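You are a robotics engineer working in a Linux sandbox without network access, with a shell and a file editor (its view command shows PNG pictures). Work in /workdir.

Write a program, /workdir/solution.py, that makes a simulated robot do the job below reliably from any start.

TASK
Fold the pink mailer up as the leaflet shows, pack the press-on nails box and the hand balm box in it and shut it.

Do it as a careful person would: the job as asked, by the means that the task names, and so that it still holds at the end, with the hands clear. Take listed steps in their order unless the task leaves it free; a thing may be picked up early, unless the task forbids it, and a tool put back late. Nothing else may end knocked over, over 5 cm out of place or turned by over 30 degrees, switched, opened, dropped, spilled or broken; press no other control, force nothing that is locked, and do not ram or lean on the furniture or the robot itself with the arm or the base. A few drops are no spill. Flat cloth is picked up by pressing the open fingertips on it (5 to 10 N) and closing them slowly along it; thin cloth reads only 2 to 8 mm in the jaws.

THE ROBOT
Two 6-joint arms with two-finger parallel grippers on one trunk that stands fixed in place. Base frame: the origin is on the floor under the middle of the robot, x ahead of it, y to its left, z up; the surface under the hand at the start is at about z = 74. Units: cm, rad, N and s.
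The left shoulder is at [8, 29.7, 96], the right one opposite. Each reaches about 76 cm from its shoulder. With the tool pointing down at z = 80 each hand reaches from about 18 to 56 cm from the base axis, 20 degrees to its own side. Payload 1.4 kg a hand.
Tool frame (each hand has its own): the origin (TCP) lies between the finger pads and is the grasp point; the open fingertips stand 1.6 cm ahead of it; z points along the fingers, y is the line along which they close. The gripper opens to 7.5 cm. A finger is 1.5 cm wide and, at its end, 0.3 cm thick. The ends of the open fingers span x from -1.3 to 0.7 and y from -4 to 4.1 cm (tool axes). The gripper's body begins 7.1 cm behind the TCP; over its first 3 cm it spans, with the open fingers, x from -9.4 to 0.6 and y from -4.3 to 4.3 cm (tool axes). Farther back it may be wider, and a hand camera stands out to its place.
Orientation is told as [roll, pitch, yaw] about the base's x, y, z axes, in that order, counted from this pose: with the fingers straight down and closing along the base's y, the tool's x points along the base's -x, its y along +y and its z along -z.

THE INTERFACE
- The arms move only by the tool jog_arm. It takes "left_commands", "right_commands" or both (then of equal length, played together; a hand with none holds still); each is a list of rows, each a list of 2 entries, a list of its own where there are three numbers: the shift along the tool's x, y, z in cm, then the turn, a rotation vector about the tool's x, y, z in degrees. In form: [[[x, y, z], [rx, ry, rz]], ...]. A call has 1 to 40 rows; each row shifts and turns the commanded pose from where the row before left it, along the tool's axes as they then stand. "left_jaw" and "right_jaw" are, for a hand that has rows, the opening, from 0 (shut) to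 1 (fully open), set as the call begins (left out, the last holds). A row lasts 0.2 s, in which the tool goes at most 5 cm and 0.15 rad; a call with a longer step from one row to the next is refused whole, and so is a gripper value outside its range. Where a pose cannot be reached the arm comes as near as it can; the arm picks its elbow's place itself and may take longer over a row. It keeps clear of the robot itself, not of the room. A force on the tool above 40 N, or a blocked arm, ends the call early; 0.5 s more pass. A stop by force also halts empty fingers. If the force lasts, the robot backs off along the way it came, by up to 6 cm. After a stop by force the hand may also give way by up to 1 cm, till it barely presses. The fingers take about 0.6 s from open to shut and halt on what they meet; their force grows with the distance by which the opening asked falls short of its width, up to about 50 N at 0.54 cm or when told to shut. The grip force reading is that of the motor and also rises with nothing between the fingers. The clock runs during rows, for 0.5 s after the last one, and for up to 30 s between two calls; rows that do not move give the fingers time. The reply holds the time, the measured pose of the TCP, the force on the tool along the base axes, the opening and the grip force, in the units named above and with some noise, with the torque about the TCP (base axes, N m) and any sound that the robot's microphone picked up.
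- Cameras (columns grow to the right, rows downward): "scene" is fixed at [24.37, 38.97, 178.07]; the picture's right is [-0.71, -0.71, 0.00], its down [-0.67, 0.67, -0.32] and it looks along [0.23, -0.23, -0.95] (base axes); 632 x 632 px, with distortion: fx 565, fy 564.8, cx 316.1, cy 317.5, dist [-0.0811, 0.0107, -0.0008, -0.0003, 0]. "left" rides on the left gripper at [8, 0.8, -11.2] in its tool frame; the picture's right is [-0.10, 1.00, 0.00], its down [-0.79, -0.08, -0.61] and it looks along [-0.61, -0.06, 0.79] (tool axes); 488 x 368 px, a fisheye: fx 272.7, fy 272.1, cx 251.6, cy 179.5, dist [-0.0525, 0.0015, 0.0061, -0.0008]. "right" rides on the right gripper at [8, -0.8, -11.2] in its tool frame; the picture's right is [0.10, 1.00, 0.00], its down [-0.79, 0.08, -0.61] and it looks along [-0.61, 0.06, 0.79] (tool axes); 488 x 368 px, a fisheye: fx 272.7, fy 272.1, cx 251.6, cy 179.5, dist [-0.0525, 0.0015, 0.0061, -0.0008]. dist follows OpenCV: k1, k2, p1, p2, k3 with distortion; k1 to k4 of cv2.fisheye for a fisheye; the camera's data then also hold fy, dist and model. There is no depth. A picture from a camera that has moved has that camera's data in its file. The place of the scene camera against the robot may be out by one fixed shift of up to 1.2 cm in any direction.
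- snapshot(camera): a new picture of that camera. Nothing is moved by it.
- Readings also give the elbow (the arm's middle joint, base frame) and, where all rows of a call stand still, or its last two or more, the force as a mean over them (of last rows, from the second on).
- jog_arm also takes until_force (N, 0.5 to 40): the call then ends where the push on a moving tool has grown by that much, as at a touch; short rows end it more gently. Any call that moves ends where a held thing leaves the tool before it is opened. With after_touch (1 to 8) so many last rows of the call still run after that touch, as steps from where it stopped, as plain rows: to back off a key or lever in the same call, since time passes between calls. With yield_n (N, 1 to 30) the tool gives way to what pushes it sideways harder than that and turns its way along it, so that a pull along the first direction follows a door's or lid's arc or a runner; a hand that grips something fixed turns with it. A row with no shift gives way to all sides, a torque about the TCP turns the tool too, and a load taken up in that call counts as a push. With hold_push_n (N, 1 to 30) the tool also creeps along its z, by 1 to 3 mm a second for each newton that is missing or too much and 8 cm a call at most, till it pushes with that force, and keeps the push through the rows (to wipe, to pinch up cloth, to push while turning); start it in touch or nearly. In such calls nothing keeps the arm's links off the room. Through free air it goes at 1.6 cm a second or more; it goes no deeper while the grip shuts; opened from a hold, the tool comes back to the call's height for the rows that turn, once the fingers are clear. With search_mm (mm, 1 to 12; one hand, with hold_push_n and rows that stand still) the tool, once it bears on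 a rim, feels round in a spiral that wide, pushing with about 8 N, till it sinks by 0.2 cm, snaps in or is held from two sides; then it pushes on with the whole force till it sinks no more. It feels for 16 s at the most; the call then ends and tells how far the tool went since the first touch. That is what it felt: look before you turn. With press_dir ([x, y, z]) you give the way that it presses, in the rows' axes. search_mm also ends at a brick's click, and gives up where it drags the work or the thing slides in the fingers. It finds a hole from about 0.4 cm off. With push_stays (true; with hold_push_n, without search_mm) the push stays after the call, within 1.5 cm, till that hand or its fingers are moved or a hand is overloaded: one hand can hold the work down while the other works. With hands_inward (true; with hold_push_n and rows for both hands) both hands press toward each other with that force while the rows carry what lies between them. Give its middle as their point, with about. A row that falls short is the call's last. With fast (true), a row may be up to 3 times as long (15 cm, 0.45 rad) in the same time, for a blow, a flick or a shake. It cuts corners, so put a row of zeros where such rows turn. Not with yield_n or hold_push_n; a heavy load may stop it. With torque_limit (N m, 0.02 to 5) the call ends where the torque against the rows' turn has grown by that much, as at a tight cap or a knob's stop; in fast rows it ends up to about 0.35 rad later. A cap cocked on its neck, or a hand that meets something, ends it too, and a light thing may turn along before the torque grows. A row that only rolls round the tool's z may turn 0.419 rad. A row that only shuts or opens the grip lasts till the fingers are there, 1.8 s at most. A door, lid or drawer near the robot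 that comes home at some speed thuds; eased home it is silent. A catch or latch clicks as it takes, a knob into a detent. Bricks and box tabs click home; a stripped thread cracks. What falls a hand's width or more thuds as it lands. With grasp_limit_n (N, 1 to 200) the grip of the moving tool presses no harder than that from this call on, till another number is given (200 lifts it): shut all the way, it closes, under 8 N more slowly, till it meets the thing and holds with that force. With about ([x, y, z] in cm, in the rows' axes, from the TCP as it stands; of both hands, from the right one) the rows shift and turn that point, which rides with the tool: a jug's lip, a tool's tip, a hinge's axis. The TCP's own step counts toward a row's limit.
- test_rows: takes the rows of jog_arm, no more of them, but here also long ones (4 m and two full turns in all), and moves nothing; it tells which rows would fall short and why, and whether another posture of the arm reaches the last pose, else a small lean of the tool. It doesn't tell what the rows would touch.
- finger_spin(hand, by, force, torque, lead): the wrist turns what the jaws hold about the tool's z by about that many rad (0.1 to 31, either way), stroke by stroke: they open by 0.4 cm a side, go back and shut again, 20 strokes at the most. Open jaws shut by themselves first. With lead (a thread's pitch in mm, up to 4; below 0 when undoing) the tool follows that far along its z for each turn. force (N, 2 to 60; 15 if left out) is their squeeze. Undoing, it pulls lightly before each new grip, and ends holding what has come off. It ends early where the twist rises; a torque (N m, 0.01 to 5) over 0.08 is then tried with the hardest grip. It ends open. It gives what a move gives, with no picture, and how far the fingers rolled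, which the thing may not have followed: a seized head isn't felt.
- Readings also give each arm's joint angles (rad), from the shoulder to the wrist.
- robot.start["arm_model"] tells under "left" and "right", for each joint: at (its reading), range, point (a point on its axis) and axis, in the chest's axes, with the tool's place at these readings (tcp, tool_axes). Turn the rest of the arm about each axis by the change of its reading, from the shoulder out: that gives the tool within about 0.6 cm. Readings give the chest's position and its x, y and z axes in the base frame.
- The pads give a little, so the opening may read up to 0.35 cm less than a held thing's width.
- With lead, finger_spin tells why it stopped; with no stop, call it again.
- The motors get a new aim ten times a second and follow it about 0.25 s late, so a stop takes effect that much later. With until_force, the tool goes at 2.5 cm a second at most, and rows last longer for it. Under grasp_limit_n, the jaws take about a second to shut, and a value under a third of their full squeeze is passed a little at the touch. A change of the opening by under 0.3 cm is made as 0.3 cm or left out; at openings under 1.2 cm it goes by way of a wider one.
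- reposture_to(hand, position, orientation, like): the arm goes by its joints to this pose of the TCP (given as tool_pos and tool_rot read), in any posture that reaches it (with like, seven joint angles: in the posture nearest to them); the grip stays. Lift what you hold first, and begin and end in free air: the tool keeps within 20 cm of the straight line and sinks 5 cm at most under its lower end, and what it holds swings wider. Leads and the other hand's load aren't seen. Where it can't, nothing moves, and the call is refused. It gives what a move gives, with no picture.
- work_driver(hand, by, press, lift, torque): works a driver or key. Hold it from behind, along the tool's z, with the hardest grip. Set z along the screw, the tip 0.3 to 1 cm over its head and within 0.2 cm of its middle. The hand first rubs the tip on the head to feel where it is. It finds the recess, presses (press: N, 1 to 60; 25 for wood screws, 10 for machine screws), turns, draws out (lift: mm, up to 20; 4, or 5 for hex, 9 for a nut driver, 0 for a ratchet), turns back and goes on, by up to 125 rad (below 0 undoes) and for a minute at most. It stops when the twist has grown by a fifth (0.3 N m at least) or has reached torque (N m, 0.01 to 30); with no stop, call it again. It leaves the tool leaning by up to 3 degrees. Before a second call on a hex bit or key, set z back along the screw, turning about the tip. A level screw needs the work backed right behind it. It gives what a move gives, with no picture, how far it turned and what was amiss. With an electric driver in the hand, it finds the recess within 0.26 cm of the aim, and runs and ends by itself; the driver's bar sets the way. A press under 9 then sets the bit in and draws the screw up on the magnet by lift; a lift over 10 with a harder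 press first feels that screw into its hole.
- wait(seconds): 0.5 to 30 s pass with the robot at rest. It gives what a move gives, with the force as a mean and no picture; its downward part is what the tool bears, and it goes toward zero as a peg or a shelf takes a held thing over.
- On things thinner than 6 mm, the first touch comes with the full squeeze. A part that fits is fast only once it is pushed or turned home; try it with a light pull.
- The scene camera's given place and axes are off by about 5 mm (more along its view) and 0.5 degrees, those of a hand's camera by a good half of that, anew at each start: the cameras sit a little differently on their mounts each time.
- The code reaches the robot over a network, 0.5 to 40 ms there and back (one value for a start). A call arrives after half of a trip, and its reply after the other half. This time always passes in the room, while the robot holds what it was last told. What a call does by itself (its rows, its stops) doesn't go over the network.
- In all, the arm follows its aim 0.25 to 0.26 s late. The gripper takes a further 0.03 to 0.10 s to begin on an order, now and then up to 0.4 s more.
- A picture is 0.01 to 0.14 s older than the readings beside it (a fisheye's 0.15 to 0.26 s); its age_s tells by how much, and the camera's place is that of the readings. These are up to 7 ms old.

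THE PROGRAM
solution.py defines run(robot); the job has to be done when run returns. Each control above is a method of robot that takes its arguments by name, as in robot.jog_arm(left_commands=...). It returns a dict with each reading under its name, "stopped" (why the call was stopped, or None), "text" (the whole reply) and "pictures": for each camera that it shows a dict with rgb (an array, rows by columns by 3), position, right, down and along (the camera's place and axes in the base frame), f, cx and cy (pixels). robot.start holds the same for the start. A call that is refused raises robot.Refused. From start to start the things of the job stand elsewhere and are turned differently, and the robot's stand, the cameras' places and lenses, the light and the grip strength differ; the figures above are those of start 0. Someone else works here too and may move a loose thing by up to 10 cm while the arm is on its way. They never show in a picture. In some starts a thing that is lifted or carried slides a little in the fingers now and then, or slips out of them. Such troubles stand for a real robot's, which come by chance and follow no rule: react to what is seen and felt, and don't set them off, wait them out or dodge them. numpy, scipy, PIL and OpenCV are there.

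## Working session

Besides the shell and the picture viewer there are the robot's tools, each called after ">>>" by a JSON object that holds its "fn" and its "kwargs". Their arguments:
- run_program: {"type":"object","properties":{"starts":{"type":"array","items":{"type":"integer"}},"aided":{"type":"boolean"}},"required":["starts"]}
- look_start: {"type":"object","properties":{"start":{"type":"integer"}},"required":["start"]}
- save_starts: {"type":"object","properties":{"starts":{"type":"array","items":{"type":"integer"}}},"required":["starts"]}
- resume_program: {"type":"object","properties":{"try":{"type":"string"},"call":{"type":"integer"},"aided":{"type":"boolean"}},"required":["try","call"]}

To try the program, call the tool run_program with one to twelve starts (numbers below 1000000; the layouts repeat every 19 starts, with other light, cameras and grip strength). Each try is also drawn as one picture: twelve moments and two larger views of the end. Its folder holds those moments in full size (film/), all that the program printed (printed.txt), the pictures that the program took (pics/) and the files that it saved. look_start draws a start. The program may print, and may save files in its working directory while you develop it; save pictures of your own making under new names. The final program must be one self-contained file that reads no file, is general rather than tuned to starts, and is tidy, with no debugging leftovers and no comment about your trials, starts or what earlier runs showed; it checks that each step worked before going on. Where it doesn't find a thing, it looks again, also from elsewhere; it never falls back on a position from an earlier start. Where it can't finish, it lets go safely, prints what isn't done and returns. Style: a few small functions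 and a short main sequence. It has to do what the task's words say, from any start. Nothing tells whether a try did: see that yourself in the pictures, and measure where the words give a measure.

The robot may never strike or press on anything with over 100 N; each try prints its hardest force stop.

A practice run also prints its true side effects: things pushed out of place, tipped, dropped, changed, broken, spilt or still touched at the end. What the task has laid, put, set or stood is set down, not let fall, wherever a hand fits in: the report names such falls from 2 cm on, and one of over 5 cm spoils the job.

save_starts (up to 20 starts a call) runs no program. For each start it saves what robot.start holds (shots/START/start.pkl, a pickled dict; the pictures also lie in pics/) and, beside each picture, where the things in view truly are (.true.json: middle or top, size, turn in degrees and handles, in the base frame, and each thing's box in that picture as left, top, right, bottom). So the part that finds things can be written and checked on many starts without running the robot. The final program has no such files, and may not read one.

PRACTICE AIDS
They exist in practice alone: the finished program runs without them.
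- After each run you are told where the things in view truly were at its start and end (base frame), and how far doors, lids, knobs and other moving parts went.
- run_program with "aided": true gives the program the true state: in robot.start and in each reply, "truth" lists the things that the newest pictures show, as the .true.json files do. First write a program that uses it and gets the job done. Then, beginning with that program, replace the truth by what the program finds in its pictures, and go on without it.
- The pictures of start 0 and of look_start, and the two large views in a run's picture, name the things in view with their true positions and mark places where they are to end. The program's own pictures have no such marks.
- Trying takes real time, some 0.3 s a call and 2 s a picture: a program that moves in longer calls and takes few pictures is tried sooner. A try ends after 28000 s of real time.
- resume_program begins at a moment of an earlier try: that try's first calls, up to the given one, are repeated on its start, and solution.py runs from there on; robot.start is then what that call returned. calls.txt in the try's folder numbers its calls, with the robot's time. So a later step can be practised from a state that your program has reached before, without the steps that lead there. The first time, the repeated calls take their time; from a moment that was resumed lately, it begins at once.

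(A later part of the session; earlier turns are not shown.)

```bash
cd /workdir/dev; cat p8_pack.py p9_shut.py; cat aid.py; cat e8.py; cat mk.sh; cat ../o3.sh ../o4.sh ../o5.sh
```

```text
# ---------------------------------------------------------------- packing

BOX_HEIGHT, BOARD = 1.7, 0.8


class Box:
    """One of the cartons: its looks and where it lies."""

    def __init__(self, name, colour, length, width):
        self.name, self.colour, self.length, self.width = name, colour, length, width
        self.edge = along_outline(np.array([(1, 1), (-1, 1), (-1, -1), (1, -1)]) * (length / 2, width / 2))
        self.frame = None

    def faces(self, frame):
        return [apply(frame, self.edge + z * Z) for z in np.linspace(0, BOX_HEIGHT, 4)]


def support(job, view, place):
    """The height of what a carton lies on at a place: the mailer's contents, the board or the table."""
    if (np.abs(apply(inv(mailer_frame(job.shape)), (*place, 0))[:2]) < (HALF_LENGTH, HALF_DEPTH)).all():
        return TABLE + job.filled
    near = norm(GRID[..., :2] - place, axis=2) < 5.5
    wood, grey = (view.from_above(mask)[near].sum() for mask in (view.masks["wood"], view.masks["grey"] & ~view.masks["black"]))
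    return TABLE + BOARD * (grey > wood)


def see_box(job, box, camera):
    """Look for a carton within the right hand's reach. True if it was found."""
    view = job.eyes.look(camera)
    patch = view.masks[box.colour] | view.masks["white"]
    blobs = cv2.connectedComponents((distance_to(patch) < 2).astype(np.uint8))[1]
    patch &= np.isin(blobs, blobs[opened(view.masks[box.colour], 3)])
    evidence = view.from_above(patch, TABLE + 2)
    evidence = (evidence - cv2.blur(evidence, (35, 35))) * (norm((GRID - shoulder("right"))[..., :2], axis=2) < 76)
    score, *place = best_match(evidence, lambda yaw: box.faces(flat_pose(0, 0, yaw))[:1], range(0, 180, 5))
    if score < 0.45:
        return False
    z = support(job, view, place[:2])
    numbers, misses = fit([Outline(view, patch, ~view.masks["black"])],
                          lambda numbers: [(box.faces(flat_pose(*(place + numbers), z)), view.frame)], [1.5, 1.5, 10])
    box.frame = flat_pose(*(place + numbers), z)
    return (misses < 2.5).sum() > max(25, 0.4 * len(misses))


def grasp_pose(job, box):
    """The pose that takes a carton across its middle and can also set it down in the mailer; None if out of reach."""
    yaw = turn_vector(box.frame[:3, :3])[2]
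    for lean in range(24, 37, 3):
        poses = [pose(axes, box.frame[:3, 3] + 0.25 * Z - axes @ TIP) for axes in (leaning(lean, yaw), leaning(lean, yaw + 180))]
        best = max(poses, key=lambda T: job.arms.room("right", raised(T, 3)))
        if job.arms.room("right", raised(best, 3)) > 6:
            return best


def hover_pose(job, box):
    grasp = grasp_pose(job, box)
    return reaching("right", box.frame[:3, 3] + 9 * Z, 15) if grasp is None else grasp @ pose(p=-9 * Z)


def find_box(job, box):
    """Find a carton and bring the right hand over it for a close look."""
    for spot in (None, (22, -45), (40, -30), (45, -10)):
        if spot:
            job.travel({"right": reaching("right", (*spot, TABLE + 18), 30)}, {"right": OPEN})
        seen = see_box(job, box, "scene") or see_box(job, box, "right")
        for _ in range(4 * seen):
            before = box.frame
            job.travel({"right": hover_pose(job, box)}, {"right": OPEN})
            job.arms.wait(0.5)
            if not see_box(job, box, "right"):
                break
            if norm((box.frame - before)[:2, 3]) < 2.5:
                return
    raise Trouble(f"the {box.name} was not found")


def turn_box(job, box):
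    """Hook one end of a far carton and pull it round, so that the carton points more toward the shoulder."""
    ends = [apply(box.frame, (end * (box.length / 2 - 1.2), 0, 0.8)) for end in (1, -1)]
    end = min(ends, key=lambda point: norm(point - shoulder("right")))
    out = box.frame[:3, 1] * np.sign(box.frame[:3, 1] @ (end - shoulder("right")))
    behind, pulled = (reaching("right", end + out * (box.width / 2 + step), 25) for step in (2.2, -4.5))
    job.travel({"right": raised(behind, 4)}, {"right": 0})
    job.go("right", [raised(behind, 1), behind, pulled, between(pulled, behind, 0.2), raised(between(pulled, behind, 0.2), 4)], speed=6)


def bring_box(job, box):
    """Take a carton and set it down in the middle of the mailer, unless it is lost on the way."""
    def over(u, height):
        return job.tip(leaning(lean, 0), (u, -0.25 - 2 * (height > 8), height))

    def held():
        return abs(job.arms.opening("right") - box.width) < 0.7

    grasp = grasp_pose(job, box)
    lean = np.degrees(np.arccos(-grasp[2, 2]))
    job.go("right", [raised(grasp, 3), raised(grasp, 1), raised(grasp, 0.4), grasp], speed=10)
    job.go("right", [], 0, hold=2, grasp_limit_n=7.9)
    if held():
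        job.go("right", [raised(grasp, 3), raised(grasp @ pose(p=-5 * Z), 4), over(23, 9)])
        job.track(["scene", "left"])
    if held():
        job.go("right", [over(0, 9)])
    if held():
        job.go("right", [over(0, 6)] + landing("right", over(0, job.filled + 0.25), 1), speed=8)
        job.release("right", box.width + 0.6)
        job.go("right", [over(0, 6), over(0, 10)], speed=10)
    job.go("right", [], OPEN, hold=2, grasp_limit_n=200)


def packed(job, box):
    corners = apply(inv(mailer_frame(job.shape)) @ box.frame, box.edge)
    return (np.abs(corners[:, :2] - (0, 0.5)) < (7.6, 5.3)).all()


def pack(job, box):
    """One attempt to get a carton into the mailer. True if it is then seen to lie there."""
    job.travel({"right": job.lookout("right", 6)}, {"right": OPEN})
    find_box(job, box)
    if grasp_pose(job, box) is None:
        turn_box(job, box)
        return False
    bring_box(job, box)
    job.track(CAMERAS)
    return see_box(job, box, "right") and packed(job, box)


def pack_boxes(job):
    job.watch("left")
    for box in (Box("press-on nails box", "purple", 9.5, 5.2), Box("hand balm box", "green", 10.0, 4.0)):
        insist(f"the {box.name} would not go in", 12, pack, job, box)
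        job.filled += BOX_HEIGHT
    job.inspect()


# ---------------------------------------------------------------- shutting

def fold_wing(job, hand):
    panel, other = hand + " wing", OTHER[hand]
    width = swing_flap(job, hand, panel, (1.5, 4), 56, -50, 3) if hold_front(job, other, -1.5, 18) else 0
    job.release(other, 3)
    return swung_in(job, panel, width)


def bend_tuck(job):
    """Take the tuck flap from the right and twist it over, leaning the lid back to spare the wrist."""
    def at(angle):
        axes = aim((-cos(22), -sin(22), 0), -Y)
        lid = np.interp(angle, (45, 102), (0, -25))
        return panel_frames({**job.shape, "lid": lid, "tuck": angle})["tuck"] @ pose(axes, (5.2, 2.6, 0) - axes @ TIP)

    away, bent = pose(p=-10 * Z), False
    if hold_front(job, "left", 2.5, 12):
        job.travel({"right": job.tip(leaning(56, 0), (17, 4, 11))}, {"right": 6})
        job.go("right", [at(0) @ away, at(0) @ away, at(0)])
        if job.pinch("right"):
            job.go("right", [at(angle) for angle in range(0, 103, 17)])
            job.arms.wait(3.5)
            bent = job.holds_card("right") and norm(turn_vector((inv(at(102)) @ job.arms.where("right"))[:3, :3])) < 15
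            job.go("right", [at(angle) for angle in (80, 65, 50)])
            job.shape["tuck"] = 48
        held = job.arms.goal["right"]
        job.go("right", [held, held, held @ away], 3)
    job.release("left", 3)
    job.inspect()
    return bent


def fork(job, y, z, pitch, press=3, side=0.0):
    """The left hand astride the lid's edge: one fingertip for the tuck flap, one for the lid."""
    return pushing("left", job.tip(turn(X, pitch) @ leaning(28, 180), (0, y, z), side), -press * Z, TIP + side * Y)


def tuck_in(job):
    """Lower the fork until the tuck flap is bent under the lid and swing both down behind the front wall. False if it jams."""
    job.go("left", [raised(job.arms.where("left"), 12), fork(job, 7.7, 23, 0, 0)], 6)
    for y, z, pitch, gap in ((7.7, 20.4, -9, 6), (3.3, 16.5, -20, 6), (2.3, 14, -20, 6), (2, 10.1, -20, 5.2),
                             (0.8, 9.3, -11, 4.4), (-0.5, 7.6, 6, 4.4), (-1.7, 6.05, 25, 4.4)):
        job.go("left", [fork(job, y, z, pitch)], gap, speed=6)
        if job.place_of("left")[2] > z + 1.5:
            return False
    return True


def close_lid(job):
    """Tuck the lid in and press it home. True if it stays shut."""
    job.go("right", [job.lookout("right", 6)])
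    if tuck_in(job):
        radius = norm(job.place_of("left", 2.2) - (0, HALF_DEPTH, 6))
        for lid, pitch, gap, press in ((76, 15, 5.2, 3), (80, 5, 6.2, 3), (91, -4, 6.2, 4), (91, -4, 6.2, 9)):
            job.go("left", [fork(job, HALF_DEPTH - radius * sin(lid), 6.1 + radius * cos(lid), pitch, press, gap / 2)], gap, speed=6)
        job.arms.wait(3.5)
        job.shape.update(lid=90, tuck=90)
    job.go("left", [job.arms.where("left"), raised(job.arms.where("left"), 23 - job.place_of("left")[2])], 6.5, speed=6)
    job.go("left", [raised(job.lookout("left"), 10)])
    job.inspect("lid")
    return job.shape["lid"] > 83


def shut_mailer(job):
    for hand in HANDS:
        insist(f"the {hand} wing would not fold in", 4, fold_wing, job, hand)
    insist("the tuck flap would not bend", 3, bend_tuck, job)
    insist("the lid would not stay shut", 3, close_lid, job)


# ---------------------------------------------------------------- main sequence

def let_go(job):
    """Open both hands and draw them back from whatever they touch."""
    for hand in HANDS:
        job.release(hand, min(OPEN, job.arms.opening(hand) + 2.5))
        job.go(hand, [job.arms.where(hand) @ pose(p=-8 * Z)], speed=8)


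def run(robot):
    job = Job(robot)
    to_do = {"folded": fold_mailer, "packed": pack_boxes, "shut": shut_mailer}
    try:
        for name, stage in list(to_do.items()):
            stage(job)
            del to_do[name]
        print("The mailer is folded, packed and shut.")
    except (Trouble, robot.Refused) as trouble:
        let_go(job)
        print(f"The mailer is not {', not '.join(to_do)}: {trouble}.")

import builtins, pickle, copy, sys, traceback
OUT = open("out.txt", "w") if "robot_dev" not in sys.modules else sys.stdout
def print(*a, **k):
    builtins.print(*a, file=OUT, flush=True, **k)
np.set_printoptions(precision=2, suppress=True, linewidth=200)
SHORT = {"front wall": "F", "back wall": "B", "right outer wall": "Ro", "left outer wall": "Lo", "right wall top": "Rt", "left wall top": "Lt",
         "right inner wall": "Ri", "left inner wall": "Li", "right front ear": "RF", "left front ear": "LF", "right back ear": "RB", "left back ear": "LB",
         "lid": "lid", "left lid wing": "Lw", "right lid wing": "Rw", "tuck flap": "T"}
def truth(r):
    ang, M, info = {}, None, None
    for t in r.get("truth") or []:
        if t["name"] == "pink mailer":
            M = flat_pose(*t["centre"][:2], t["yaw"]); info = (t["centre"], t["yaw"], t["tilt"])
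        elif "now" in t:
            ang[SHORT[t["name"][12:]]] = t["now"]
    return M, ang, info
class Spy:
    """Logs every call with its reply."""
    def __init__(self, robot):
        self._robot, self.log, self.start, self.Refused, self.arms, self.tag, self.extra = robot, [], robot.start, robot.Refused, None, "", None
    def __getattr__(self, name):
        def call(**kw):
            f = sys._getframe(1); names = []
            while f and f.f_code.co_name != "run":
                names.append(f.f_code.co_name); f = f.f_back
            r = getattr(self._robot, name)(**kw)
            a = self.arms
            st = copy.deepcopy({k: v for k, v in vars(a).items() if k not in ("robot", "reply", "heard")}) if a else None
            self.log.append(dict(tag=self.tag or ">".join([n for n in names[::-1] if n[0] != "<" and n not in ("play", "steps", "insist", "logged", "move", "go")][1:4]), name=name, r=r, arms=st, extra=copy.deepcopy(self.extra()) if self.extra else None))
            if r.get("stopped") or "out of reach" in r.get("text", ""):
                print("!! call", len(self.log), r.get("stopped"), [(k, r[k]) for k in r if "reach" in k])
            for line in r.get("text", "").split("\n"):
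                if any(w in line for w in ("click", "sound", "hear", "thud")): print("   SOUND at call", len(self.log), line)
            return r
        return call
    def save(self):
        pickle.dump(self.log, open("log.pkl", "wb"))
def begin(robot, run=None, n=0):
    spy = Spy(robot)
    if run:
        old = pickle.load(open(f"/workdir/runs/{run}/log.pkl", "rb"))[:n]
        spy.start = [e["r"] for e in old if "left_tool_pos" in e["r"]][-1]
        spy.log = [dict(e, r={k: v for k, v in e["r"].items() if k != "pictures"}) for e in old]
    spy.arms = g = Arms(spy)
    if run: vars(g).update(copy.deepcopy(old[-1]["arms"]))
    return g
def state(g, tag, cams=("scene",)):
    A = {}; M = I = None
    g.robot.tag = tag
    for c in cams:
        m, ang, info = truth(g.robot.snapshot(camera=c)); A.update(ang)
        if m is not None: M, I = m, info
    g.robot.tag = ""
    print("##", len(g.robot.log), f"t={g.reply['time_s']}", tag, I, " ".join(f"{k}={A[k]:.0f}" for k in SHORT.values() if k in A and abs(A[k]) > 0.6))
    return M, A
def show(g, s, tag=""):
    M, C = g.where(s), g.goal[s]
    print("  ", len(g.robot.log), tag, s[0], "goal", C[:3, 3].round(1), "err", (M[:3, 3] - C[:3, 3]).round(2), "dq", (inverse(s, M) - inverse(s, C)).round(1), "F", g.reply[s + "_ft_force"], "w", g.opening(s))
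def begin(robot, run=None, n=0):
    spy = Spy(robot)
    if run:
        old = pickle.load(open(f"/workdir/runs/{run}/log.pkl", "rb"))
        spy.start = pickle.load(open(f"/workdir/runs/{run}/start.pkl", "rb"))
    pickle.dump(spy.start, open("start.pkl", "wb"))
    job = Job(spy); spy.arms = job.arms
    spy.extra = lambda: ({k: v for k, v in vars(job).items() if k not in ("arms", "eyes")}, {k: v for k, v in vars(job.eyes).items() if k not in ("arms", "robot")})
    if run:
        spy.log = [dict(e, r={k: v for k, v in e["r"].items() if k != "pictures"}) for e in old[:n]]
        job.arms.reply = [e["r"] for e in old[:n] if "left_tool_pos" in e["r"]][-1]
        vars(job.arms).update(copy.deepcopy(old[n - 1]["arms"]))
        vars(job).update(old[n - 1]["extra"][0]); vars(job.eyes).update(old[n - 1]["extra"][1])
    return job
def mark(job, tag):
    """A point to resume from."""
    spy = job.arms.robot
    spy.log[-1]["extra"] = copy.deepcopy(spy.extra()); spy.log[-1]["arms"] = copy.deepcopy({k: v for k, v in vars(job.arms).items() if k not in ("robot", "reply", "heard")})
    A = {}; I = None
    for e in spy.log[::-1]:
        if e["name"] != "snapshot":
            if A: break
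            continue
        _, ang, info = truth(e["r"]); A = {**ang, **A}; I = I or info
    print("@@", len(spy.log), f"t={job.arms.reply['time_s']}", tag, "| est", " ".join(f"{job.shape[k]:.1f}" for k in PLACE), " ".join(f"{k}={job.shape[NAME[k]]:.0f}" for k in A if abs(job.shape[NAME[k]] - A[k]) > 8 or k == "B" and A[k] > 1), "| true", I, " ".join(f"{k}={A[k]:.0f}" for k in SHORT.values() if k in A and abs(A[k]) > 0.6))
NAME={"F":"front","B":"back","lid":"lid","T":"tuck"}
for c_,s_ in (("L","left"),("R","right")):
    NAME.update({c_+"o":s_+" outer",c_+"t":s_+" rim",c_+"i":s_+" inner",c_+"F":s_+" front ear",c_+"B":s_+" back ear",c_+"w":s_+" wing"})
def felt(g, h, tip=TIP):
    q = inverse(h, g.where(h))
    tau = np.radians(inverse(h, g.sent[h]) - inverse(h, g.read_pose(h)) - JOINT_LAG * g.drive[h] + JOINT_SAG) * JOINT_STIFFNESS
    J = np.array([(apply(forward(h, q + dq), tip) - apply(forward(h, q - dq), tip)) / np.radians(200) for dq in np.eye(6)])
    wgt = 1 / (JOINT_LAG * JOINT_STIFFNESS)
    return np.linalg.lstsq(J * wgt[:, None], tau * wgt, rcond=None)[0]
def probe(job, h, c, panel, tag=""):
    g = job.arms; W = g.where(h); f = c.finger * [1, g.opening(h) / 2 / abs(c.finger[1]), 1]
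    _, A, I = truth(g.robot.snapshot(camera=h))
    print("  ", len(g.robot.log), h[0], panel, tag, "out", (apply(inv(c.frame) @ W, f) + Z * CARD / 2)[1:], "in", (apply(inv(c.frame) @ W, f * [1, -1, 1]) + Z * CARD / 2)[1:], "F", (c.frame[:3, :3].T @ felt(g, h, f)).round(0)[1:],
          "w", g.opening(h), g.reply[h + "_finger_force"], [v for k, v in A.items() if NAME[k] == panel], I and I[0][:2])
TRACE = True
def trace(job, h, tip=TIP, tag=""):
    if not TRACE and "lead" in tag: return
    g = job.arms; _, A, I = truth(g.robot.snapshot(camera=h)); old = getattr(g.robot, "_last", None) if "_last" in vars(g.robot) else {}
    print("    .", len(g.robot.log), h[0], apply(inv(mailer_frame(job.shape)) @ g.where(h), tip).round(1), tag, " ".join(f"{k}={v:.0f}" for k, v in A.items() if abs(v - old.get(k, 0)) > 1.5), I and (*I[0], *I[1:]) if I and I != old.get("I") else "")
    g.robot._last = {**old, **{k: v for k, v in A.items() if abs(v - old.get(k, 0)) > 1.5}, "I": I or old.get("I")}
def boxes(job, box, camera, score, misses):
    t = [t for t in job.arms.robot.log[-1]["r"].get("truth") or [] if t["name"] == box.name]
    print("   box", len(job.arms.robot.log), camera, box.colour, f"{score:.2f} {(misses < 2.5).mean():.2f}", box.frame[:3, 3].round(1), round(turn_vector(box.frame[:3, :3])[2]) % 180, "| true", t and (t[0]["centre"], t[0]["yaw"] % 180, t[0]["tilt"]))

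_insist = insist
def insist(problem, tries, step, *arguments):
    def logged(*a):
        ok = step(*a)
        mark(a[0], ("ok " if ok else "FAIL ") + step.__name__ + " " + " ".join(getattr(x, "colour", str(x) if isinstance(x, str) else "") for x in a[1:]))
        return ok
    return _insist(problem, tries, logged, *arguments)
_see_box = see_box
def see_box(job, box, camera):
    ok = _see_box(job, box, camera)
    t = [t for t in job.arms.robot.log[-1]["r"].get("truth") or [] if t["name"] == box.name]
    if not ok or t and (norm(box.frame[:2, 3] - t[0]["centre"][:2]) > 1.3) or not t:
        print("   box", len(job.arms.robot.log), camera, box.colour, ok, box.frame is not None and (box.frame[:3, 3].round(1), round(turn_vector(box.frame[:3, :3])[2]) % 180), "| true", t and (t[0]["centre"], t[0]["yaw"] % 180, t[0]["tilt"]))
    return ok
main = run
def play(robot, steps, *resume):
    job = begin(robot, *resume)
    try:
        steps(job)
        print("DONE")
    except Trouble as e:
        print("TROUBLE", e); let_go(job)
    except Exception:
        print(traceback.format_exc()[-900:])
    finally:
        job.arms.robot.save()

def traced(job, *names):
    """Trace after every go() made inside the named functions."""
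    go = job.go
    def wrapped(hand, *a, **k):
        r = go(hand, *a, **k)
        stack = [f.name for f in traceback.extract_stack()]
        if any(n in stack for n in names) and "travel" not in stack:
            w = job.arms.opening(hand)
            tip = min((TIP + s * w / 2 * Y for s in (-1, 1)), key=lambda t: apply(job.arms.where(hand), t)[0])
            trace(job, hand, tip, f"w{w}")
        return r
    Job.go = staticmethod(wrapped)


def steps(job):
    fold_mailer(job)
    pack_boxes(job)
    if "robot_dev" not in sys.modules: traced(job, "close_lid")
    shut_mailer(job)


def run(robot):
    play(robot, steps)
#!/bin/bash
# usage: mk.sh eN.py  -> solution.py = parts + aid + experiment ; L.py = parts + aid
cd /workdir/dev; cat p[0-9]*.py aid.py > L.py; cat L.py $@ > ../solution.py; cp ../solution.py S.py
#!/bin/bash
# o3.sh RUN_startS [grep -E pattern] [width]
for d in runs/$1; do echo "== $d"; sed -e 's/left /l/g; s/right /r/g; s/front ear/FE/g; s/back ear/BE/g; s/  */ /g; s/, 74\.[12]\]/]/; s/hand out of reach, approached as far as the arm can//; s/; the commanded pose is now the measured one//; s/ (the readings are from after the stop)//' $d/out.txt | grep -E "${2:-.}" | cut -c1-${3:-200}; done
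#!/bin/bash
# like o3 but drops the finished tray's angles
./o3.sh "$1" "$2" 400 | sed 's/[RL]t=9[0-9]//g; s/[RL]i=9[0-9]//g; s/[RL]o=90//g; s/[RL]t=8[0-3]//g; s/np.float64//g; s/  */ /g' | cut -c1-${3:-170}
#!/bin/bash
# one line per start: failed attempts, stops, troubles
cd /workdir; ./o3.sh "$1" 'FAIL|TROUBLE|!!|Error|DONE|thud' 400 | sed 's/| est.*//; s/stopped in row [0-9]* //; s/the held thing lthe tool \[\]/LEFT/' | cut -c1-130 | awk '/^==/{printf "\n%s ",$2; next}{printf "%s; ",$0}' | sed 's/@@ //g; s/FAIL //g; s/t=[0-9.]* //g; s/nip_edge //g; s/runs\///; s/ ;/;/g'; echo
```

```bash
cd /workdir; ./o5.sh '065_start*'; ./o4.sh 065_start8 | tail -50
```

```text
065_start11 41 rBE; 78 front; 230 raise_back; 462 fold_wing r; 487 fold_wing r; 511 fold_wing r; !! call 529 (rhand): LEFT; 540 fold_wing r; TROUBLE the rwing would not fold in; 
065_start12 62 front; 214 raise_back; !! call 475 None [('l', 'row 10 (row 10: joint 4 at its end (1 is at the shoulder); short by 0.7 cm and 0.0 rad)')]; 484 close_lid; 520 close_lid; DONE; 
065_start13 65 front; 217 raise_back; 455 fold_wing r; 480 fold_wing r; !! call 495 (rhand): LEFT; 506 fold_wing r; !! call 562 None [('l', 'row 13 (row 13: joint 4 at its end (1 is at the shoulder); short by 1.2 cm and 0.0 rad)')]; 571 close_lid; DONE; 
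065_start15 !! call 42 (lhand): LEFT; 50 linner; 79 front; 232 raise_back; 255 raise_back; 278 raise_back; 381 fold_side r; 402 fold_side r; !! call 479 None [('r', "row 7 (row 7: the arm would meet the robot's body; short by 1.8 cm and 0.087 rad)")]; !! call 481 None [('r', "row 1 (row 1: the arm would meet the robot's body; short by 2.1 cm and 0.105 rad)")]; 600 close_lid; 636 close_lid; 663 close_lid; TROUBLE the lid would not stay shut; 
065_start16 !! call 46 (lhand): LEFT; !! call 47 (lhand): LEFT; 55 rBE; 76 linner; 105 front; !! call 111 (lhand): the force on the tool passed its limit at 40 N []; 118 front; 272 raise_back; 295 raise_back; 318 raise_back; 341 raise_back; 364 raise_back; 387 raise_back; TROUBLE the back wall would not stand; 
065_start18 !! call 5 None [('r', "row 16 (row 16: the arm would meet the robot's body; short by 3.1 cm and 0.105 rad)")]; 38 rinner; 75 lBE; 96 front; 109 front; 261 raise_back; TROUBLE the lwall's tabs would not click home; 
065_start5 49 linner; 78 front; 231 raise_back; 441 fold_wing l; 466 fold_wing l; 492 fold_wing l; 517 fold_wing l; TROUBLE the lwing would not fold in; 
065_start8 33 rinner; 78 front; 230 raise_back; 502 close_lid; 538 close_lid; DONE; 
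 box 385 rpurple True (array([34. , 16. , 74.3]), 94) | true ([35.6, 15.3, 75.1], 93.0, 0)
@@ 385 t=484.9 ok pack purple | est 34.2 14.9 -86.3 B=89 | true ([35.7, 14.5], -87.0, 0) F=89 B=89 RF=90 LF=90 lid=-1 T=-1
 box 407 rgreen True (array([34.2, 17. , 76. ]), 94) | true ([35.9, 15.7, 76.8], 94.0, 0)
@@ 407 t=510.1 ok pack green | est 34.3 14.9 -86.7 B=89 | true ([35.7, 14.5], -87.0, 0) F=89 B=89 RF=90 LF=90 lid=-2 T=-1
@@ 435 t=540.0 ok fold_wing l| est 34.9 14.5 -88.1 B=89 | true ([36.1, 14.5], -87.0, 0) F=89 B=90 Lw=100 T=-1
@@ 459 t=567.4 ok fold_wing r| est 34.7 14.5 -88.1 B=89 | true ([35.9, 14.3], -88.0, 0) F=90 B=89 Lw=100 Rw=100 T=-1
@@ 479 t=597.1 ok bend_tuck | est 34.5 14.4 -88.0 B=89 | true ([35.7, 14.3], -88.0, 0) F=89 B=89 lid=-4 Lw=100 Rw=100 T=52
 . 481 r [20.8 -8.8 10.9] w7.45 Lw=100 Rw=100 F=89 T=52 lid=-4 B=89 (35.7, 14.3, 74.1, -88.0, 0)
 . 483 l [-0. 4.6 22.8] w6.0 LB=90 
 . 485 l [-0.4 4.6 20. ] w6.0 
 . 487 l [-0.3 0.4 17.1] w6.0 T=78 lid=8 
 . 489 l [-0.2 -1.1 15.2] w6.0 T=93 lid=17 B=91 
 . 491 l [-0.3 -1.9 12.6] w5.28 T=116 lid=29 
 . 493 l [-0.3 -2.3 12. ] w4.58 lid=33 (35.7, 14.2, 74.2, -88.0, 0)
 . 495 l [-0.2 -3.4 23.7] w6.47 T=64 lid=14 (35.7, 14.2, 74.1, -87.0, 0)
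 . 497 l [-15.2 -8.3 21.1] w6.47 
@@ 502 t=615.2 FAIL close_lid | est 34.4 14.4 -88.1 T=48 B=89 | true ([35.7, 14.2], -87.0, 0) F=89 B=91 lid=14 Lw=100 Rw=100 T=64
 . 504 r [20.8 -8.7 11.1] w7.45 
 . 506 l [ 0.2 4.6 23. ] w5.97 
 . 508 l [-0.4 4.7 20.1] w5.97 
 . 510 l [-0.3 0.7 16.7] w5.97 lid=17 
 . 512 l [-0.3 -1.3 15.2] w5.97 T=75 lid=29 
 . 514 l [-0.2 -2.2 12. ] w5.2 lid=50 T=86 (37.2, 14.1, 74.1, -87.0, 0)
 . 516 l [-0.1 -2.9 10.2] w4.53 lid=61 T=100 (37.3, 14.1, 74.1, -87.0, 0)
 . 518 l [-0.1 -3.7 7.5] w4.5 T=87 lid=75 (37.5, 14.1, 74.1, -87.0, 0)
 . 520 l [ 0. -4.3 5.2] w4.45 T=72 F=91 lid=84 (37.7, 14.1, 74.1, -87.0, 0)
 . 522 l [-0.1 -5.1 6.1] w5.25 T=64 lid=79 LF=90 (37.5, 14.1, 74.1, -87.0, 0)
 . 524 l [-0.1 -6.1 6.5] w6.15 lid=81 
 . 526 l [-0.1 -6.1 6.8] w6.15 T=53 lid=86 
 . 528 l [-0.1 -6.3 6.6] w6.15 T=48 
 . 531 l [-0.1 -6.6 23.3] w6.55 T=51 lid=53 
 . 533 l [-15.4 -8.3 21.1] w6.55 
@@ 538 t=644.5 FAIL close_lid | est 36.2 14.4 -86.5 T=90 B=89 | true ([37.5, 14.1], -87.0, 0) F=91 B=91 lid=53 Lw=100 Rw=100 T=51
 . 540 r [20.8 -8.5 11.1] w7.45 
 . 542 l [ 0. 4.5 22.9] w6.0 
 . 544 l [-0.5 4.7 20. ] w6.0 
 . 546 l [-0.5 0.7 16.6] w6.0 
 . 548 l [-0.3 -0.4 14.2] w6.0 
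 . 550 l [-0.3 -0.5 10.3] w5.2 lid=56 
 . 552 l [-0.2 -1.2 9.3] w4.4 lid=64 (36.9, 14.0, 74.1, -87.0, 0)
 . 554 l [-0.2 -2.7 7.3] w4.4 lid=81 
 . 556 l [ 0.3 -2.8 6.5] w4.38 lid=86 T=46 
 . 558 l [ 0.3 -3. 6.5] w5.15 
 . 560 l [ 0.2 -5. 6.5] w6.15 T=49 
 . 562 l [ 0.1 -5.1 6.5] w6.15 
 . 564 l [ 0.1 -5.2 6.4] w6.15 
 . 567 l [ 0.2 -5.3 23.3] w6.55 T=51 lid=53 (33.9, 13.4, 74.1, -86.0, 0)
 . 569 l [-15.1 -8.3 21.1] w6.55 
@@ 574 t=674.5 ok close_lid | est 32.7 13.6 -86.2 T=90 lid=87 | true ([33.9, 13.4], -86.0, 0) F=91 lid=53 Lw=100 Rw=100 T=51
DONE
```

```bash
cd /workdir; ./o4.sh 065_start13 | tail -42; ./o4.sh 065_start15 | tail -36; cat dev/chk.py; ls -la runs/064_start1 runs/065_start8; df -h /workdir
```

```text
 SOUND at call 281 heard: click, click
@@ 284 t=379.7 ok fold_side l | est 38.4 19.6 -87.9 RF=99 RB=105 B=89 | true ([38.6, 19.5], -87.0, 0) F=86 B=89 Lo=40 Ri=12 Li=12 RF=89 RB=89 Rw=1
@@ 295 t=389.0 ok carry l | est 38.2 22.8 -87.6 B=89 RF=99 | true ([38.2, 22.9], -87.0, 0) F=87 B=87 Ri=12 Li=100 RF=91 LF=90 LB=90
 SOUND at call 324 heard: click, click
@@ 327 t=435.9 ok fold_side r | est 38.2 23.0 -88.1 B=89 | true ([38.2, 23.0], -87.0, 0) F=87 B=87 Ro=39 Rt=1 Ri=13 LF=90 LB=90
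@@ 338 t=446.0 ok carry r | est 33.8 15.2 -87.8 B=89 | true ([34.1, 14.8], -87.0, 0) F=89 B=89 Ri=100 RF=90 RB=90 Rw=1
@@ 372 t=477.9 ok pack purple | est 33.7 15.2 -87.6 B=89 | true ([34.2, 14.8], -86.0, 0) F=89 B=89 RF=90 LF=90 lid=-1 Rw=1
@@ 394 t=503.4 ok pack green | est 33.7 15.2 -87.5 B=89 | true ([34.2, 14.8], -86.0, 0) F=89 B=89 RF=90 LF=90 lid=-2 Rw=1
@@ 425 t=535.9 ok fold_wing l| est 33.8 14.8 -86.9 B=89 | true ([34.1, 14.8], -86.0, 0) F=89 B=90 Lw=100 Rw=1 T=1
@@ 455 t=569.2 FAIL fold_wing r| est 34.3 15.5 -83.6 B=89 | true ([34.5, 15.4], -83.0, 0) F=90 B=89 Lw=100 Rw=58 T=-1
@@ 480 t=599.8 FAIL fold_wing r| est 34.8 16.1 -79.9 B=89 | true ([34.9, 16.0], -80.0, 0) F=89 B=89 Lw=100 Rw=58 T=-1
!! call 495 stopped in row 4 (rhand): the held thing lthe tool []
@@ 506 t=631.3 FAIL fold_wing r| est 35.2 17.3 -76.3 B=89 | true ([35.3, 17.2], -76.0, 0) F=90 B=90 Lw=100 Rw=24 T=-1
@@ 529 t=659.7 ok fold_wing r| est 35.0 17.1 -77.8 B=89 | true ([35.1, 17.0], -77.0, 0) F=90 B=90 Lw=100 Rw=100 T=1
@@ 549 t=690.6 ok bend_tuck | est 34.5 16.9 -80.6 B=89 | true ([34.6, 16.8], -80.0, 0) F=90 B=90 lid=-6 Lw=100 Rw=100 T=54
 . 551 r [20.7 -8.4 11.4] w7.48 Lw=100 Rw=100 F=90 lid=-6 T=54 (34.6, 16.8, 74.1, -80.0, 0)
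 . 553 l [-0.1 4.4 22.7] w6.01 B=90 LB=90 
 . 555 l [-0.4 4.5 19.9] w6.01 
 . 557 l [-0.3 0.3 17. ] w6.01 T=84 lid=8 
 . 559 l [-0.2 -1.3 15. ] w6.01 T=98 lid=17 B=91 
 . 561 l [-0.3 -1.8 12.8] w5.33 T=116 lid=27 
!! call 562 None [('l', 'row 13 (row 13: joint 4 at its end (1 is at the shoulder); short by 1.2 cm and 0.0 rad)')]
 . 564 l [-0. -2.5 22.8] w6.47 T=62 lid=10 (34.4, 16.7, 74.1, -80.0, 0)
 . 566 l [-15.3 -8. 21.1] w6.47 
@@ 571 t=708.4 FAIL close_lid | est 34.3 16.8 -80.8 T=48 B=89 | true ([34.4, 16.7], -80.0, 0) F=90 B=91 lid=10 Lw=100 Rw=100 T=62
 . 573 r [20.6 -8.3 11.3] w7.48 
 . 575 l [ 0.3 4.9 23.2] w5.96 
 . 577 l [-0.2 4.8 20.3] w5.96 
 . 579 l [-0.3 0.6 17.1] w5.96 T=64 lid=15 
 . 581 l [-0.3 -1.2 15.3] w5.98 T=83 lid=26 
 . 583 l [-0.3 -2.7 12.7] w5.21 lid=42 T=98 (34.8, 16.7, 74.1, -81.0, 0)
 . 585 l [-0.3 -3.3 11.1] w4.63 T=111 lid=52 (34.8, 16.7, 74.2, -81.0, 0)
 . 587 l [-0. -3.2 7.6] w4.51 T=107 lid=74 LF=90 (36.2, 16.6, 74.1, -81.0, 0)
 . 589 l [ 0.2 -3.8 5.2] w4.42 T=96 lid=83 (36.3, 16.7, 74.1, -81.0, 0)
 . 591 l [-0.3 -5.2 5.7] w5.22 (36.1, 16.8, 74.1, -81.0, 0)
 . 593 l [-0.4 -6.1 6.3] w6.23 
 . 595 l [-0.4 -6.1 6.3] w6.22 T=88 lid=91 
 . 597 l [-0.5 -6.1 6.3] w6.22 
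 . 600 l [-0.4 -6.3 23.3] w6.51 
 . 602 l [-15. -7.9 21.2] w6.51 
@@ 607 t=738.8 ok close_lid | est 36.0 16.9 -80.6 B=89 | true None F=89 B=91 lid=92 Lw=100 Rw=100 T=88
DONE
 . 585 l [-0.2 0.7 17.3] w5.97 T=76 lid=9 
 . 587 l [-0.1 -1.1 15.4] w5.97 T=91 lid=19 B=91 
 . 589 l [-0.1 -2.1 12.5] w5.21 T=116 lid=32 (37.3, 15.0, 74.1, -88.0, 0)
 . 591 l [-0.1 -2.9 11.4] w4.85 lid=41 
 . 593 l [-0.3 -4. 23.7] w6.57 T=63 lid=19 (37.4, 14.9, 74.1, -88.0, 0)
 . 595 l [-15. -8.5 20.7] w6.57 
@@ 600 t=758.0 FAIL close_lid | est 36.0 15.1 -87.3 T=48 B=89 | true ([37.4, 14.9], -88.0, 0) F=89 B=91 Rt=79 Ri=100 lid=19 Lw=100 Rw=100 T=63
 . 602 r [20.5 -8.6 11.1] w7.49 
 . 604 l [-0.1 4.6 23. ] w5.97 
 . 606 l [-0.5 4.7 20. ] w5.97 
 . 608 l [-0.5 0.8 16.6] w5.97 
 . 610 l [-0.5 -1.4 15.1] w6.01 lid=34 
 . 612 l [-0.1 -1.6 11. ] w5.18 lid=60 T=66 (40.3, 14.7, 74.1, -88.0, 0)
 . 614 l [-0.1 -1.7 9.3] w4.39 lid=72 T=64 (40.5, 14.6, 74.1, -88.0, 0)
 . 616 l [-0.1 -3. 7. ] w4.39 lid=80 LF=90 (40.5, 14.7, 74.1, -88.0, 0)
 . 618 l [ 0.1 -3.5 5.2] w4.39 T=67 F=91 lid=84 
 . 620 l [-0.1 -4.6 5.6] w5.21 T=63 (40.2, 14.7, 74.1, -88.0, 0)
 . 622 l [-0.1 -5.5 6.1] w6.2 T=60 (40.3, 14.7, 74.1, -88.0, 0)
 . 624 l [-0. -5.5 6.8] w6.2 T=50 lid=86 
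 . 626 l [-0.1 -5.7 6.6] w6.2 T=45 
 . 629 l [-0.2 -5.8 23.2] w6.5 T=50 lid=53 (40.3, 14.6, 74.1, -88.0, 0)
 . 631 l [-15.1 -8.4 20.6] w6.5 
@@ 636 t=789.9 FAIL close_lid | est 38.8 14.8 -86.6 T=90 B=89 | true ([40.3, 14.6], -88.0, 0) F=91 B=91 Rt=79 Ri=100 lid=53 Lw=100 Rw=100 T=50
 . 638 r [20.9 -8.7 11.1] w7.49 
 . 640 l [-0.3 4.8 23. ] w6.01 
 . 642 l [-0.5 4.9 20.2] w6.01 
 . 644 l [-0.4 0.7 16.5] w6.01 
 . 646 l [-0.4 -0.4 14.2] w6.01 
 . 648 l [-0.3 -0.4 10.2] w5.21 lid=56 
 . 650 l [-0.2 -0.9 9.2] w4.39 lid=64 (39.8, 14.6, 74.1, -88.0, 0)
 . 652 l [-0.2 -2.5 7. ] w4.39 lid=83 (39.0, 14.5, 74.1, -87.0, 0)
 . 654 l [ 0.3 -2.4 6.6] w4.36 lid=87 T=45 (39.3, 14.2, 74.1, -87.0, 0)
 . 656 l [ 0. -3.1 21.7] w6.47 T=50 lid=53 (39.2, 14.2, 74.1, -87.0, 0)
 . 658 l [-15.2 -8.1 20.3] w6.47 
@@ 663 t=813.9 FAIL close_lid | est 37.8 14.3 -86.2 T=90 B=89 | true ([39.2, 14.2], -87.0, 0) F=91 B=91 Rt=79 Ri=100 lid=53 Lw=100 Rw=100 T=50
TROUBLE the lid would not stay shut
from dry import *
job=check(S.steps, "v" in sys.argv, **getattr(S,"FOLDS",{}))
n=[int(a) for a in sys.argv[1:] if a.isdigit()]
if n: draw([job.arms.robot.trace[k-1] for k in n])
runs/064_start1:
total 31860
drwxr-xr-x   2 agent agent     4096 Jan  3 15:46 .
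drwxr-xr-x 102 agent agent     4096 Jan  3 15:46 ..
-rw-r--r--   1 agent agent    11635 Jan  1  1970 calls.txt
-rw-r--r--   1 agent agent  1290218 Jan  1  1970 film.png
-rw-r--r--   1 agent agent 28956184 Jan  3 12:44 log.pkl
-rw-r--r--   1 agent agent     2944 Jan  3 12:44 out.txt
-rw-r--r--   1 agent agent        0 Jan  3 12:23 printed.txt
-rw-r--r--   1 agent agent    64960 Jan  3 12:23 solution.py
-rw-r--r--   1 agent agent  2283853 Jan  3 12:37 start.pkl

runs/065_start8:
total 3512
drwxr-xr-x   2 agent agent    4096 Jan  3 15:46 .
drwxr-xr-x 102 agent agent    4096 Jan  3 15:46 ..
-rw-r--r--   1 agent agent   11385 Jan  1  1970 calls.txt
-rw-r--r--   1 agent agent 1214900 Jan  1  1970 film.png
-rw-r--r--   1 agent agent    6689 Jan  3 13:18 out.txt
-rw-r--r--   1 agent agent       0 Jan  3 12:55 printed.txt
-rw-r--r--   1 agent agent   65315 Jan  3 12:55 solution.py
-rw-r--r--   1 agent agent 2283816 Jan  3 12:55 start.pkl
Filesystem      Size  Used Avail Use% Mounted on
/dev/vda        252G  2.9G   79G   4% /
```

```bash
cd /workdir; ./o4.sh 065_start5 . 200| tail -9; ./o4.sh 065_start11 . 200 | tail -9; ./o4.sh 065_start12 . 200 | tail -48 | head -14; ./o4.sh 065_start15 'wing|tuck' 200; cat dev/w1.py; cat dev/calls.py
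```

```text
 box 392 scene green True (array([ 55.9, -26.3, 74.8]), 1) | true ([55.7, -28.1, 75.6], 0.0, 0)
 box 396 rgreen True (array([ 55.9, -26.5, 74.8]), 2) | true ([55.7, -28.1, 75.6], 0.0, 0)
 box 411 rgreen True (array([33.5, 15.8, 76. ]), 91) | true ([34.2, 14.4, 76.8], 88.0, 0)
@@ 411 t=522.9 ok pack green | est 34.3 14.7 -88.8 B=89 | true ([35.1, 13.8], -91.0, 0) F=89 B=89 RF=90 LF=90 lid=-1
@@ 441 t=554.4 FAIL fold_wing l| est 33.7 14.4 -90.5 B=89 | true ([34.5, 13.7], -92.0, 0) F=90 B=91 lid=1 Lw=8
@@ 466 t=584.3 FAIL fold_wing l| est 33.2 14.3 -92.1 B=89 | true ([34.1, 13.6], -93.0, 0) F=90 B=91 lid=1 Lw=10
@@ 492 t=614.0 FAIL fold_wing l| est 32.8 14.2 -94.1 B=89 | true ([33.7, 13.3], -95.0, 0) F=90 B=91 lid=2 Lw=16
@@ 517 t=642.8 FAIL fold_wing l| est 32.3 14.1 -96.1 B=89 | true ([33.2, 13.2], -96.0, 0) F=90 B=91 lid=2 Lw=16 T=-1
TROUBLE the lwing would not fold in
@@ 384 t=481.4 ok pack purple | est 34.3 15.0 -88.8 B=89 | true ([33.8, 14.7], -88.0, 0) F=89 B=89 RF=90 LF=90 LB=90 lid=-1 T=-1
@@ 406 t=506.8 ok pack green | est 34.4 14.9 -88.7 B=89 | true ([33.8, 14.7], -88.0, 0) F=89 B=89 RF=90 LF=90 LB=90 lid=-1 T=-1
@@ 434 t=536.1 ok fold_wing l| est 34.6 14.7 -88.5 B=89 | true ([33.9, 14.7], -88.0, 0) F=90 B=90 Lw=100 T=1
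@@ 462 t=567.4 FAIL fold_wing r| est 35.0 15.1 -86.0 B=89 | true ([34.2, 15.0], -85.0, 0) F=90 B=89 Lw=100 Rw=57 T=-1
@@ 487 t=597.7 FAIL fold_wing r| est 35.4 15.9 -83.3 B=89 | true ([34.6, 15.8], -83.0, 0) F=90 B=89 lid=-4 Lw=100 Rw=57 T=-1
@@ 511 t=626.1 FAIL fold_wing r| est 35.7 16.7 -80.7 B=89 | true ([35.0, 16.5], -80.0, 0) F=90 B=91 lid=-2 Lw=100 Rw=18 T=-1
!! call 529 stopped in row 3 (rhand): the held thing lthe tool []
@@ 540 t=658.6 FAIL fold_wing r| est 36.2 17.4 -77.4 B=89 | true ([35.4, 17.2], -77.0, 0) F=89 B=91 lid=-3 Lw=100 Rw=101 T=-1
TROUBLE the rwing would not fold in
@@ 367 t=469.7 ok pack purple | est 34.5 15.0 -88.5 B=89 | true ([34.9, 14.9], -88.0, 0) F=90 B=89 LF=90 lid=-1 T=-1
@@ 389 t=495.1 ok pack green | est 34.5 15.0 -88.3 B=89 | true ([34.9, 14.9], -88.0, 0) F=90 B=89 LF=90 lid=-1 T=-1
@@ 417 t=526.0 ok fold_wing l| est 35.0 14.9 -88.5 B=89 | true ([35.3, 15.0], -88.0, 0) F=90 B=90 Lw=100 T=-1
@@ 442 t=555.0 ok fold_wing r| est 34.9 15.1 -88.4 B=89 | true ([35.0, 15.0], -88.0, 0) F=90 B=90 Lw=100 Rw=100 T=1
@@ 462 t=585.0 ok bend_tuck | est 35.1 15.0 -88.1 B=89 | true ([35.2, 14.9], -87.0, 0) F=90 B=90 lid=-2 Lw=100 Rw=100 T=51
 . 464 r [20.8 -8.3 11.1] w7.5 Lw=100 Rw=100 F=90 T=51 lid=-2 B=90 (35.2, 14.9, 74.1, -87.0, 0)
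 . 466 l [-0.2 4.7 22.9] w6.0 LB=90 
 . 468 l [-0.6 4.9 20. ] w6.0 
 . 470 l [-0.4 0.8 17.3] w6.01 T=78 lid=9 
 . 472 l [-0.4 -0.9 15.5] w6.01 T=92 lid=18 B=91 
 . 474 l [-0.4 -2.1 12.7] w5.27 T=116 lid=33 
!! call 475 None [('l', 'row 10 (row 10: joint 4 at its end (1 is at the shoulder); short by 0.7 cm and 0.0 rad)')]
 . 477 l [-0.4 -2.5 20.3] w6.47 T=60 lid=13 (35.3, 14.9, 74.1, -87.0, 0)
 . 479 l [-15.2 -7.9 21.3] w6.47 
== runs/065_start15
@@ 533 t=681.0 ok fold_wing l| est 35.6 15.1 -89.2 B=89 | true ([36.7, 15.0], -90.0, 0) F=90 B=89 Rt=79 Ri=100 Lw=100 Rw=1 T=1
@@ 557 t=708.9 ok fold_wing r| est 35.6 15.1 -88.6 B=89 | true ([36.9, 15.0], -89.0, 0) F=89 B=89 Rt=79 Ri=100 Lw=100 Rw=100 T=-1
@@ 577 t=739.5 ok bend_tuck | est 36.0 15.2 -87.7 | true ([37.3, 15.0], -89.0, 0) F=89 Rt=79 Ri=100 lid=-3 Lw=100 Rw=100 T=54
"""w1.py RUN : pushing finger of swing_flap per call"""
from dv import *
import re
for run in sys.argv[2:]:
    L=load(run); marks=[(int(l.split()[1]),l.split("|")[0].split()[3:]) for l in open(f"/workdir/runs/{run}/out.txt") if l.startswith("@@")]
    for (a,_),(b,w) in zip(marks,marks[1:]):
        if not re.search(sys.argv[1]," ".join(w)): continue
        h=w[2]; out=[]; tw=None
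        for i in range(a,b):
            e=L[i]; r=e['r']
            if h+'_tool_pos' not in r or e['name']!='jog_arm': continue
            T=pose(Rotation.from_euler("xyz",r[h+"_tool_rot"]).as_matrix()@DOWN,r[h+"_tool_pos"]); T=inv(mailer_frame(e['extra'][0]['shape']))@forward(h,inverse(h,T)+e['arms']['offset'][h])
            g=r[h+'_gripper_width']; p=min((apply(T,TIP+s*g/2*Y) for s in (-1,1)),key=lambda p:p[1]*(1 if 'wing' in w[1] else -1))
            if p[2]>9.7 or abs(p[0])>13.5: continue
            if tw is None: tw=np.degrees(np.arctan(T[1,2]/T[0,2]))
            out.append(f"{abs(p[0]):.1f},{p[1]:.1f},{p[2]:.1f}"+(f" w{g}" if g<4.3 else ""))
        print(run[9:],w[0],h[0],f"tw{tw:.0f}"," | ".join(out))
"""calls.py RUN a b hand : tip place in mailer axes per call"""
from dv import *
L=load(sys.argv[1]); h=sys.argv[4]
for i in range(int(sys.argv[2])-1,min(len(L),int(sys.argv[3]))):
    e=L[i]; r=e['r']
    if h+'_tool_pos' not in r:
        _,A,I=truth(r); print(i+1,'snap',list(r.get('pictures',[''])) [0],I,{k:round(v) for k,v in A.items() if k in sys.argv[5:]}); continue
    T=pose(Rotation.from_euler("xyz",r[h+"_tool_rot"]).as_matrix()@DOWN,r[h+"_tool_pos"]); T=forward(h,inverse(h,T)+e['arms']['offset'][h]); M=inv(mailer_frame(e['extra'][0]['shape']))
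    print(i+1,e['tag'].split('>')[-1],'tip',apply(M@T,TIP).round(1),'goal',apply(M@e['arms']['goal'][h],TIP).round(1),'w',r[h+'_gripper_width'],'F',r[h+'_ft_force'])
```

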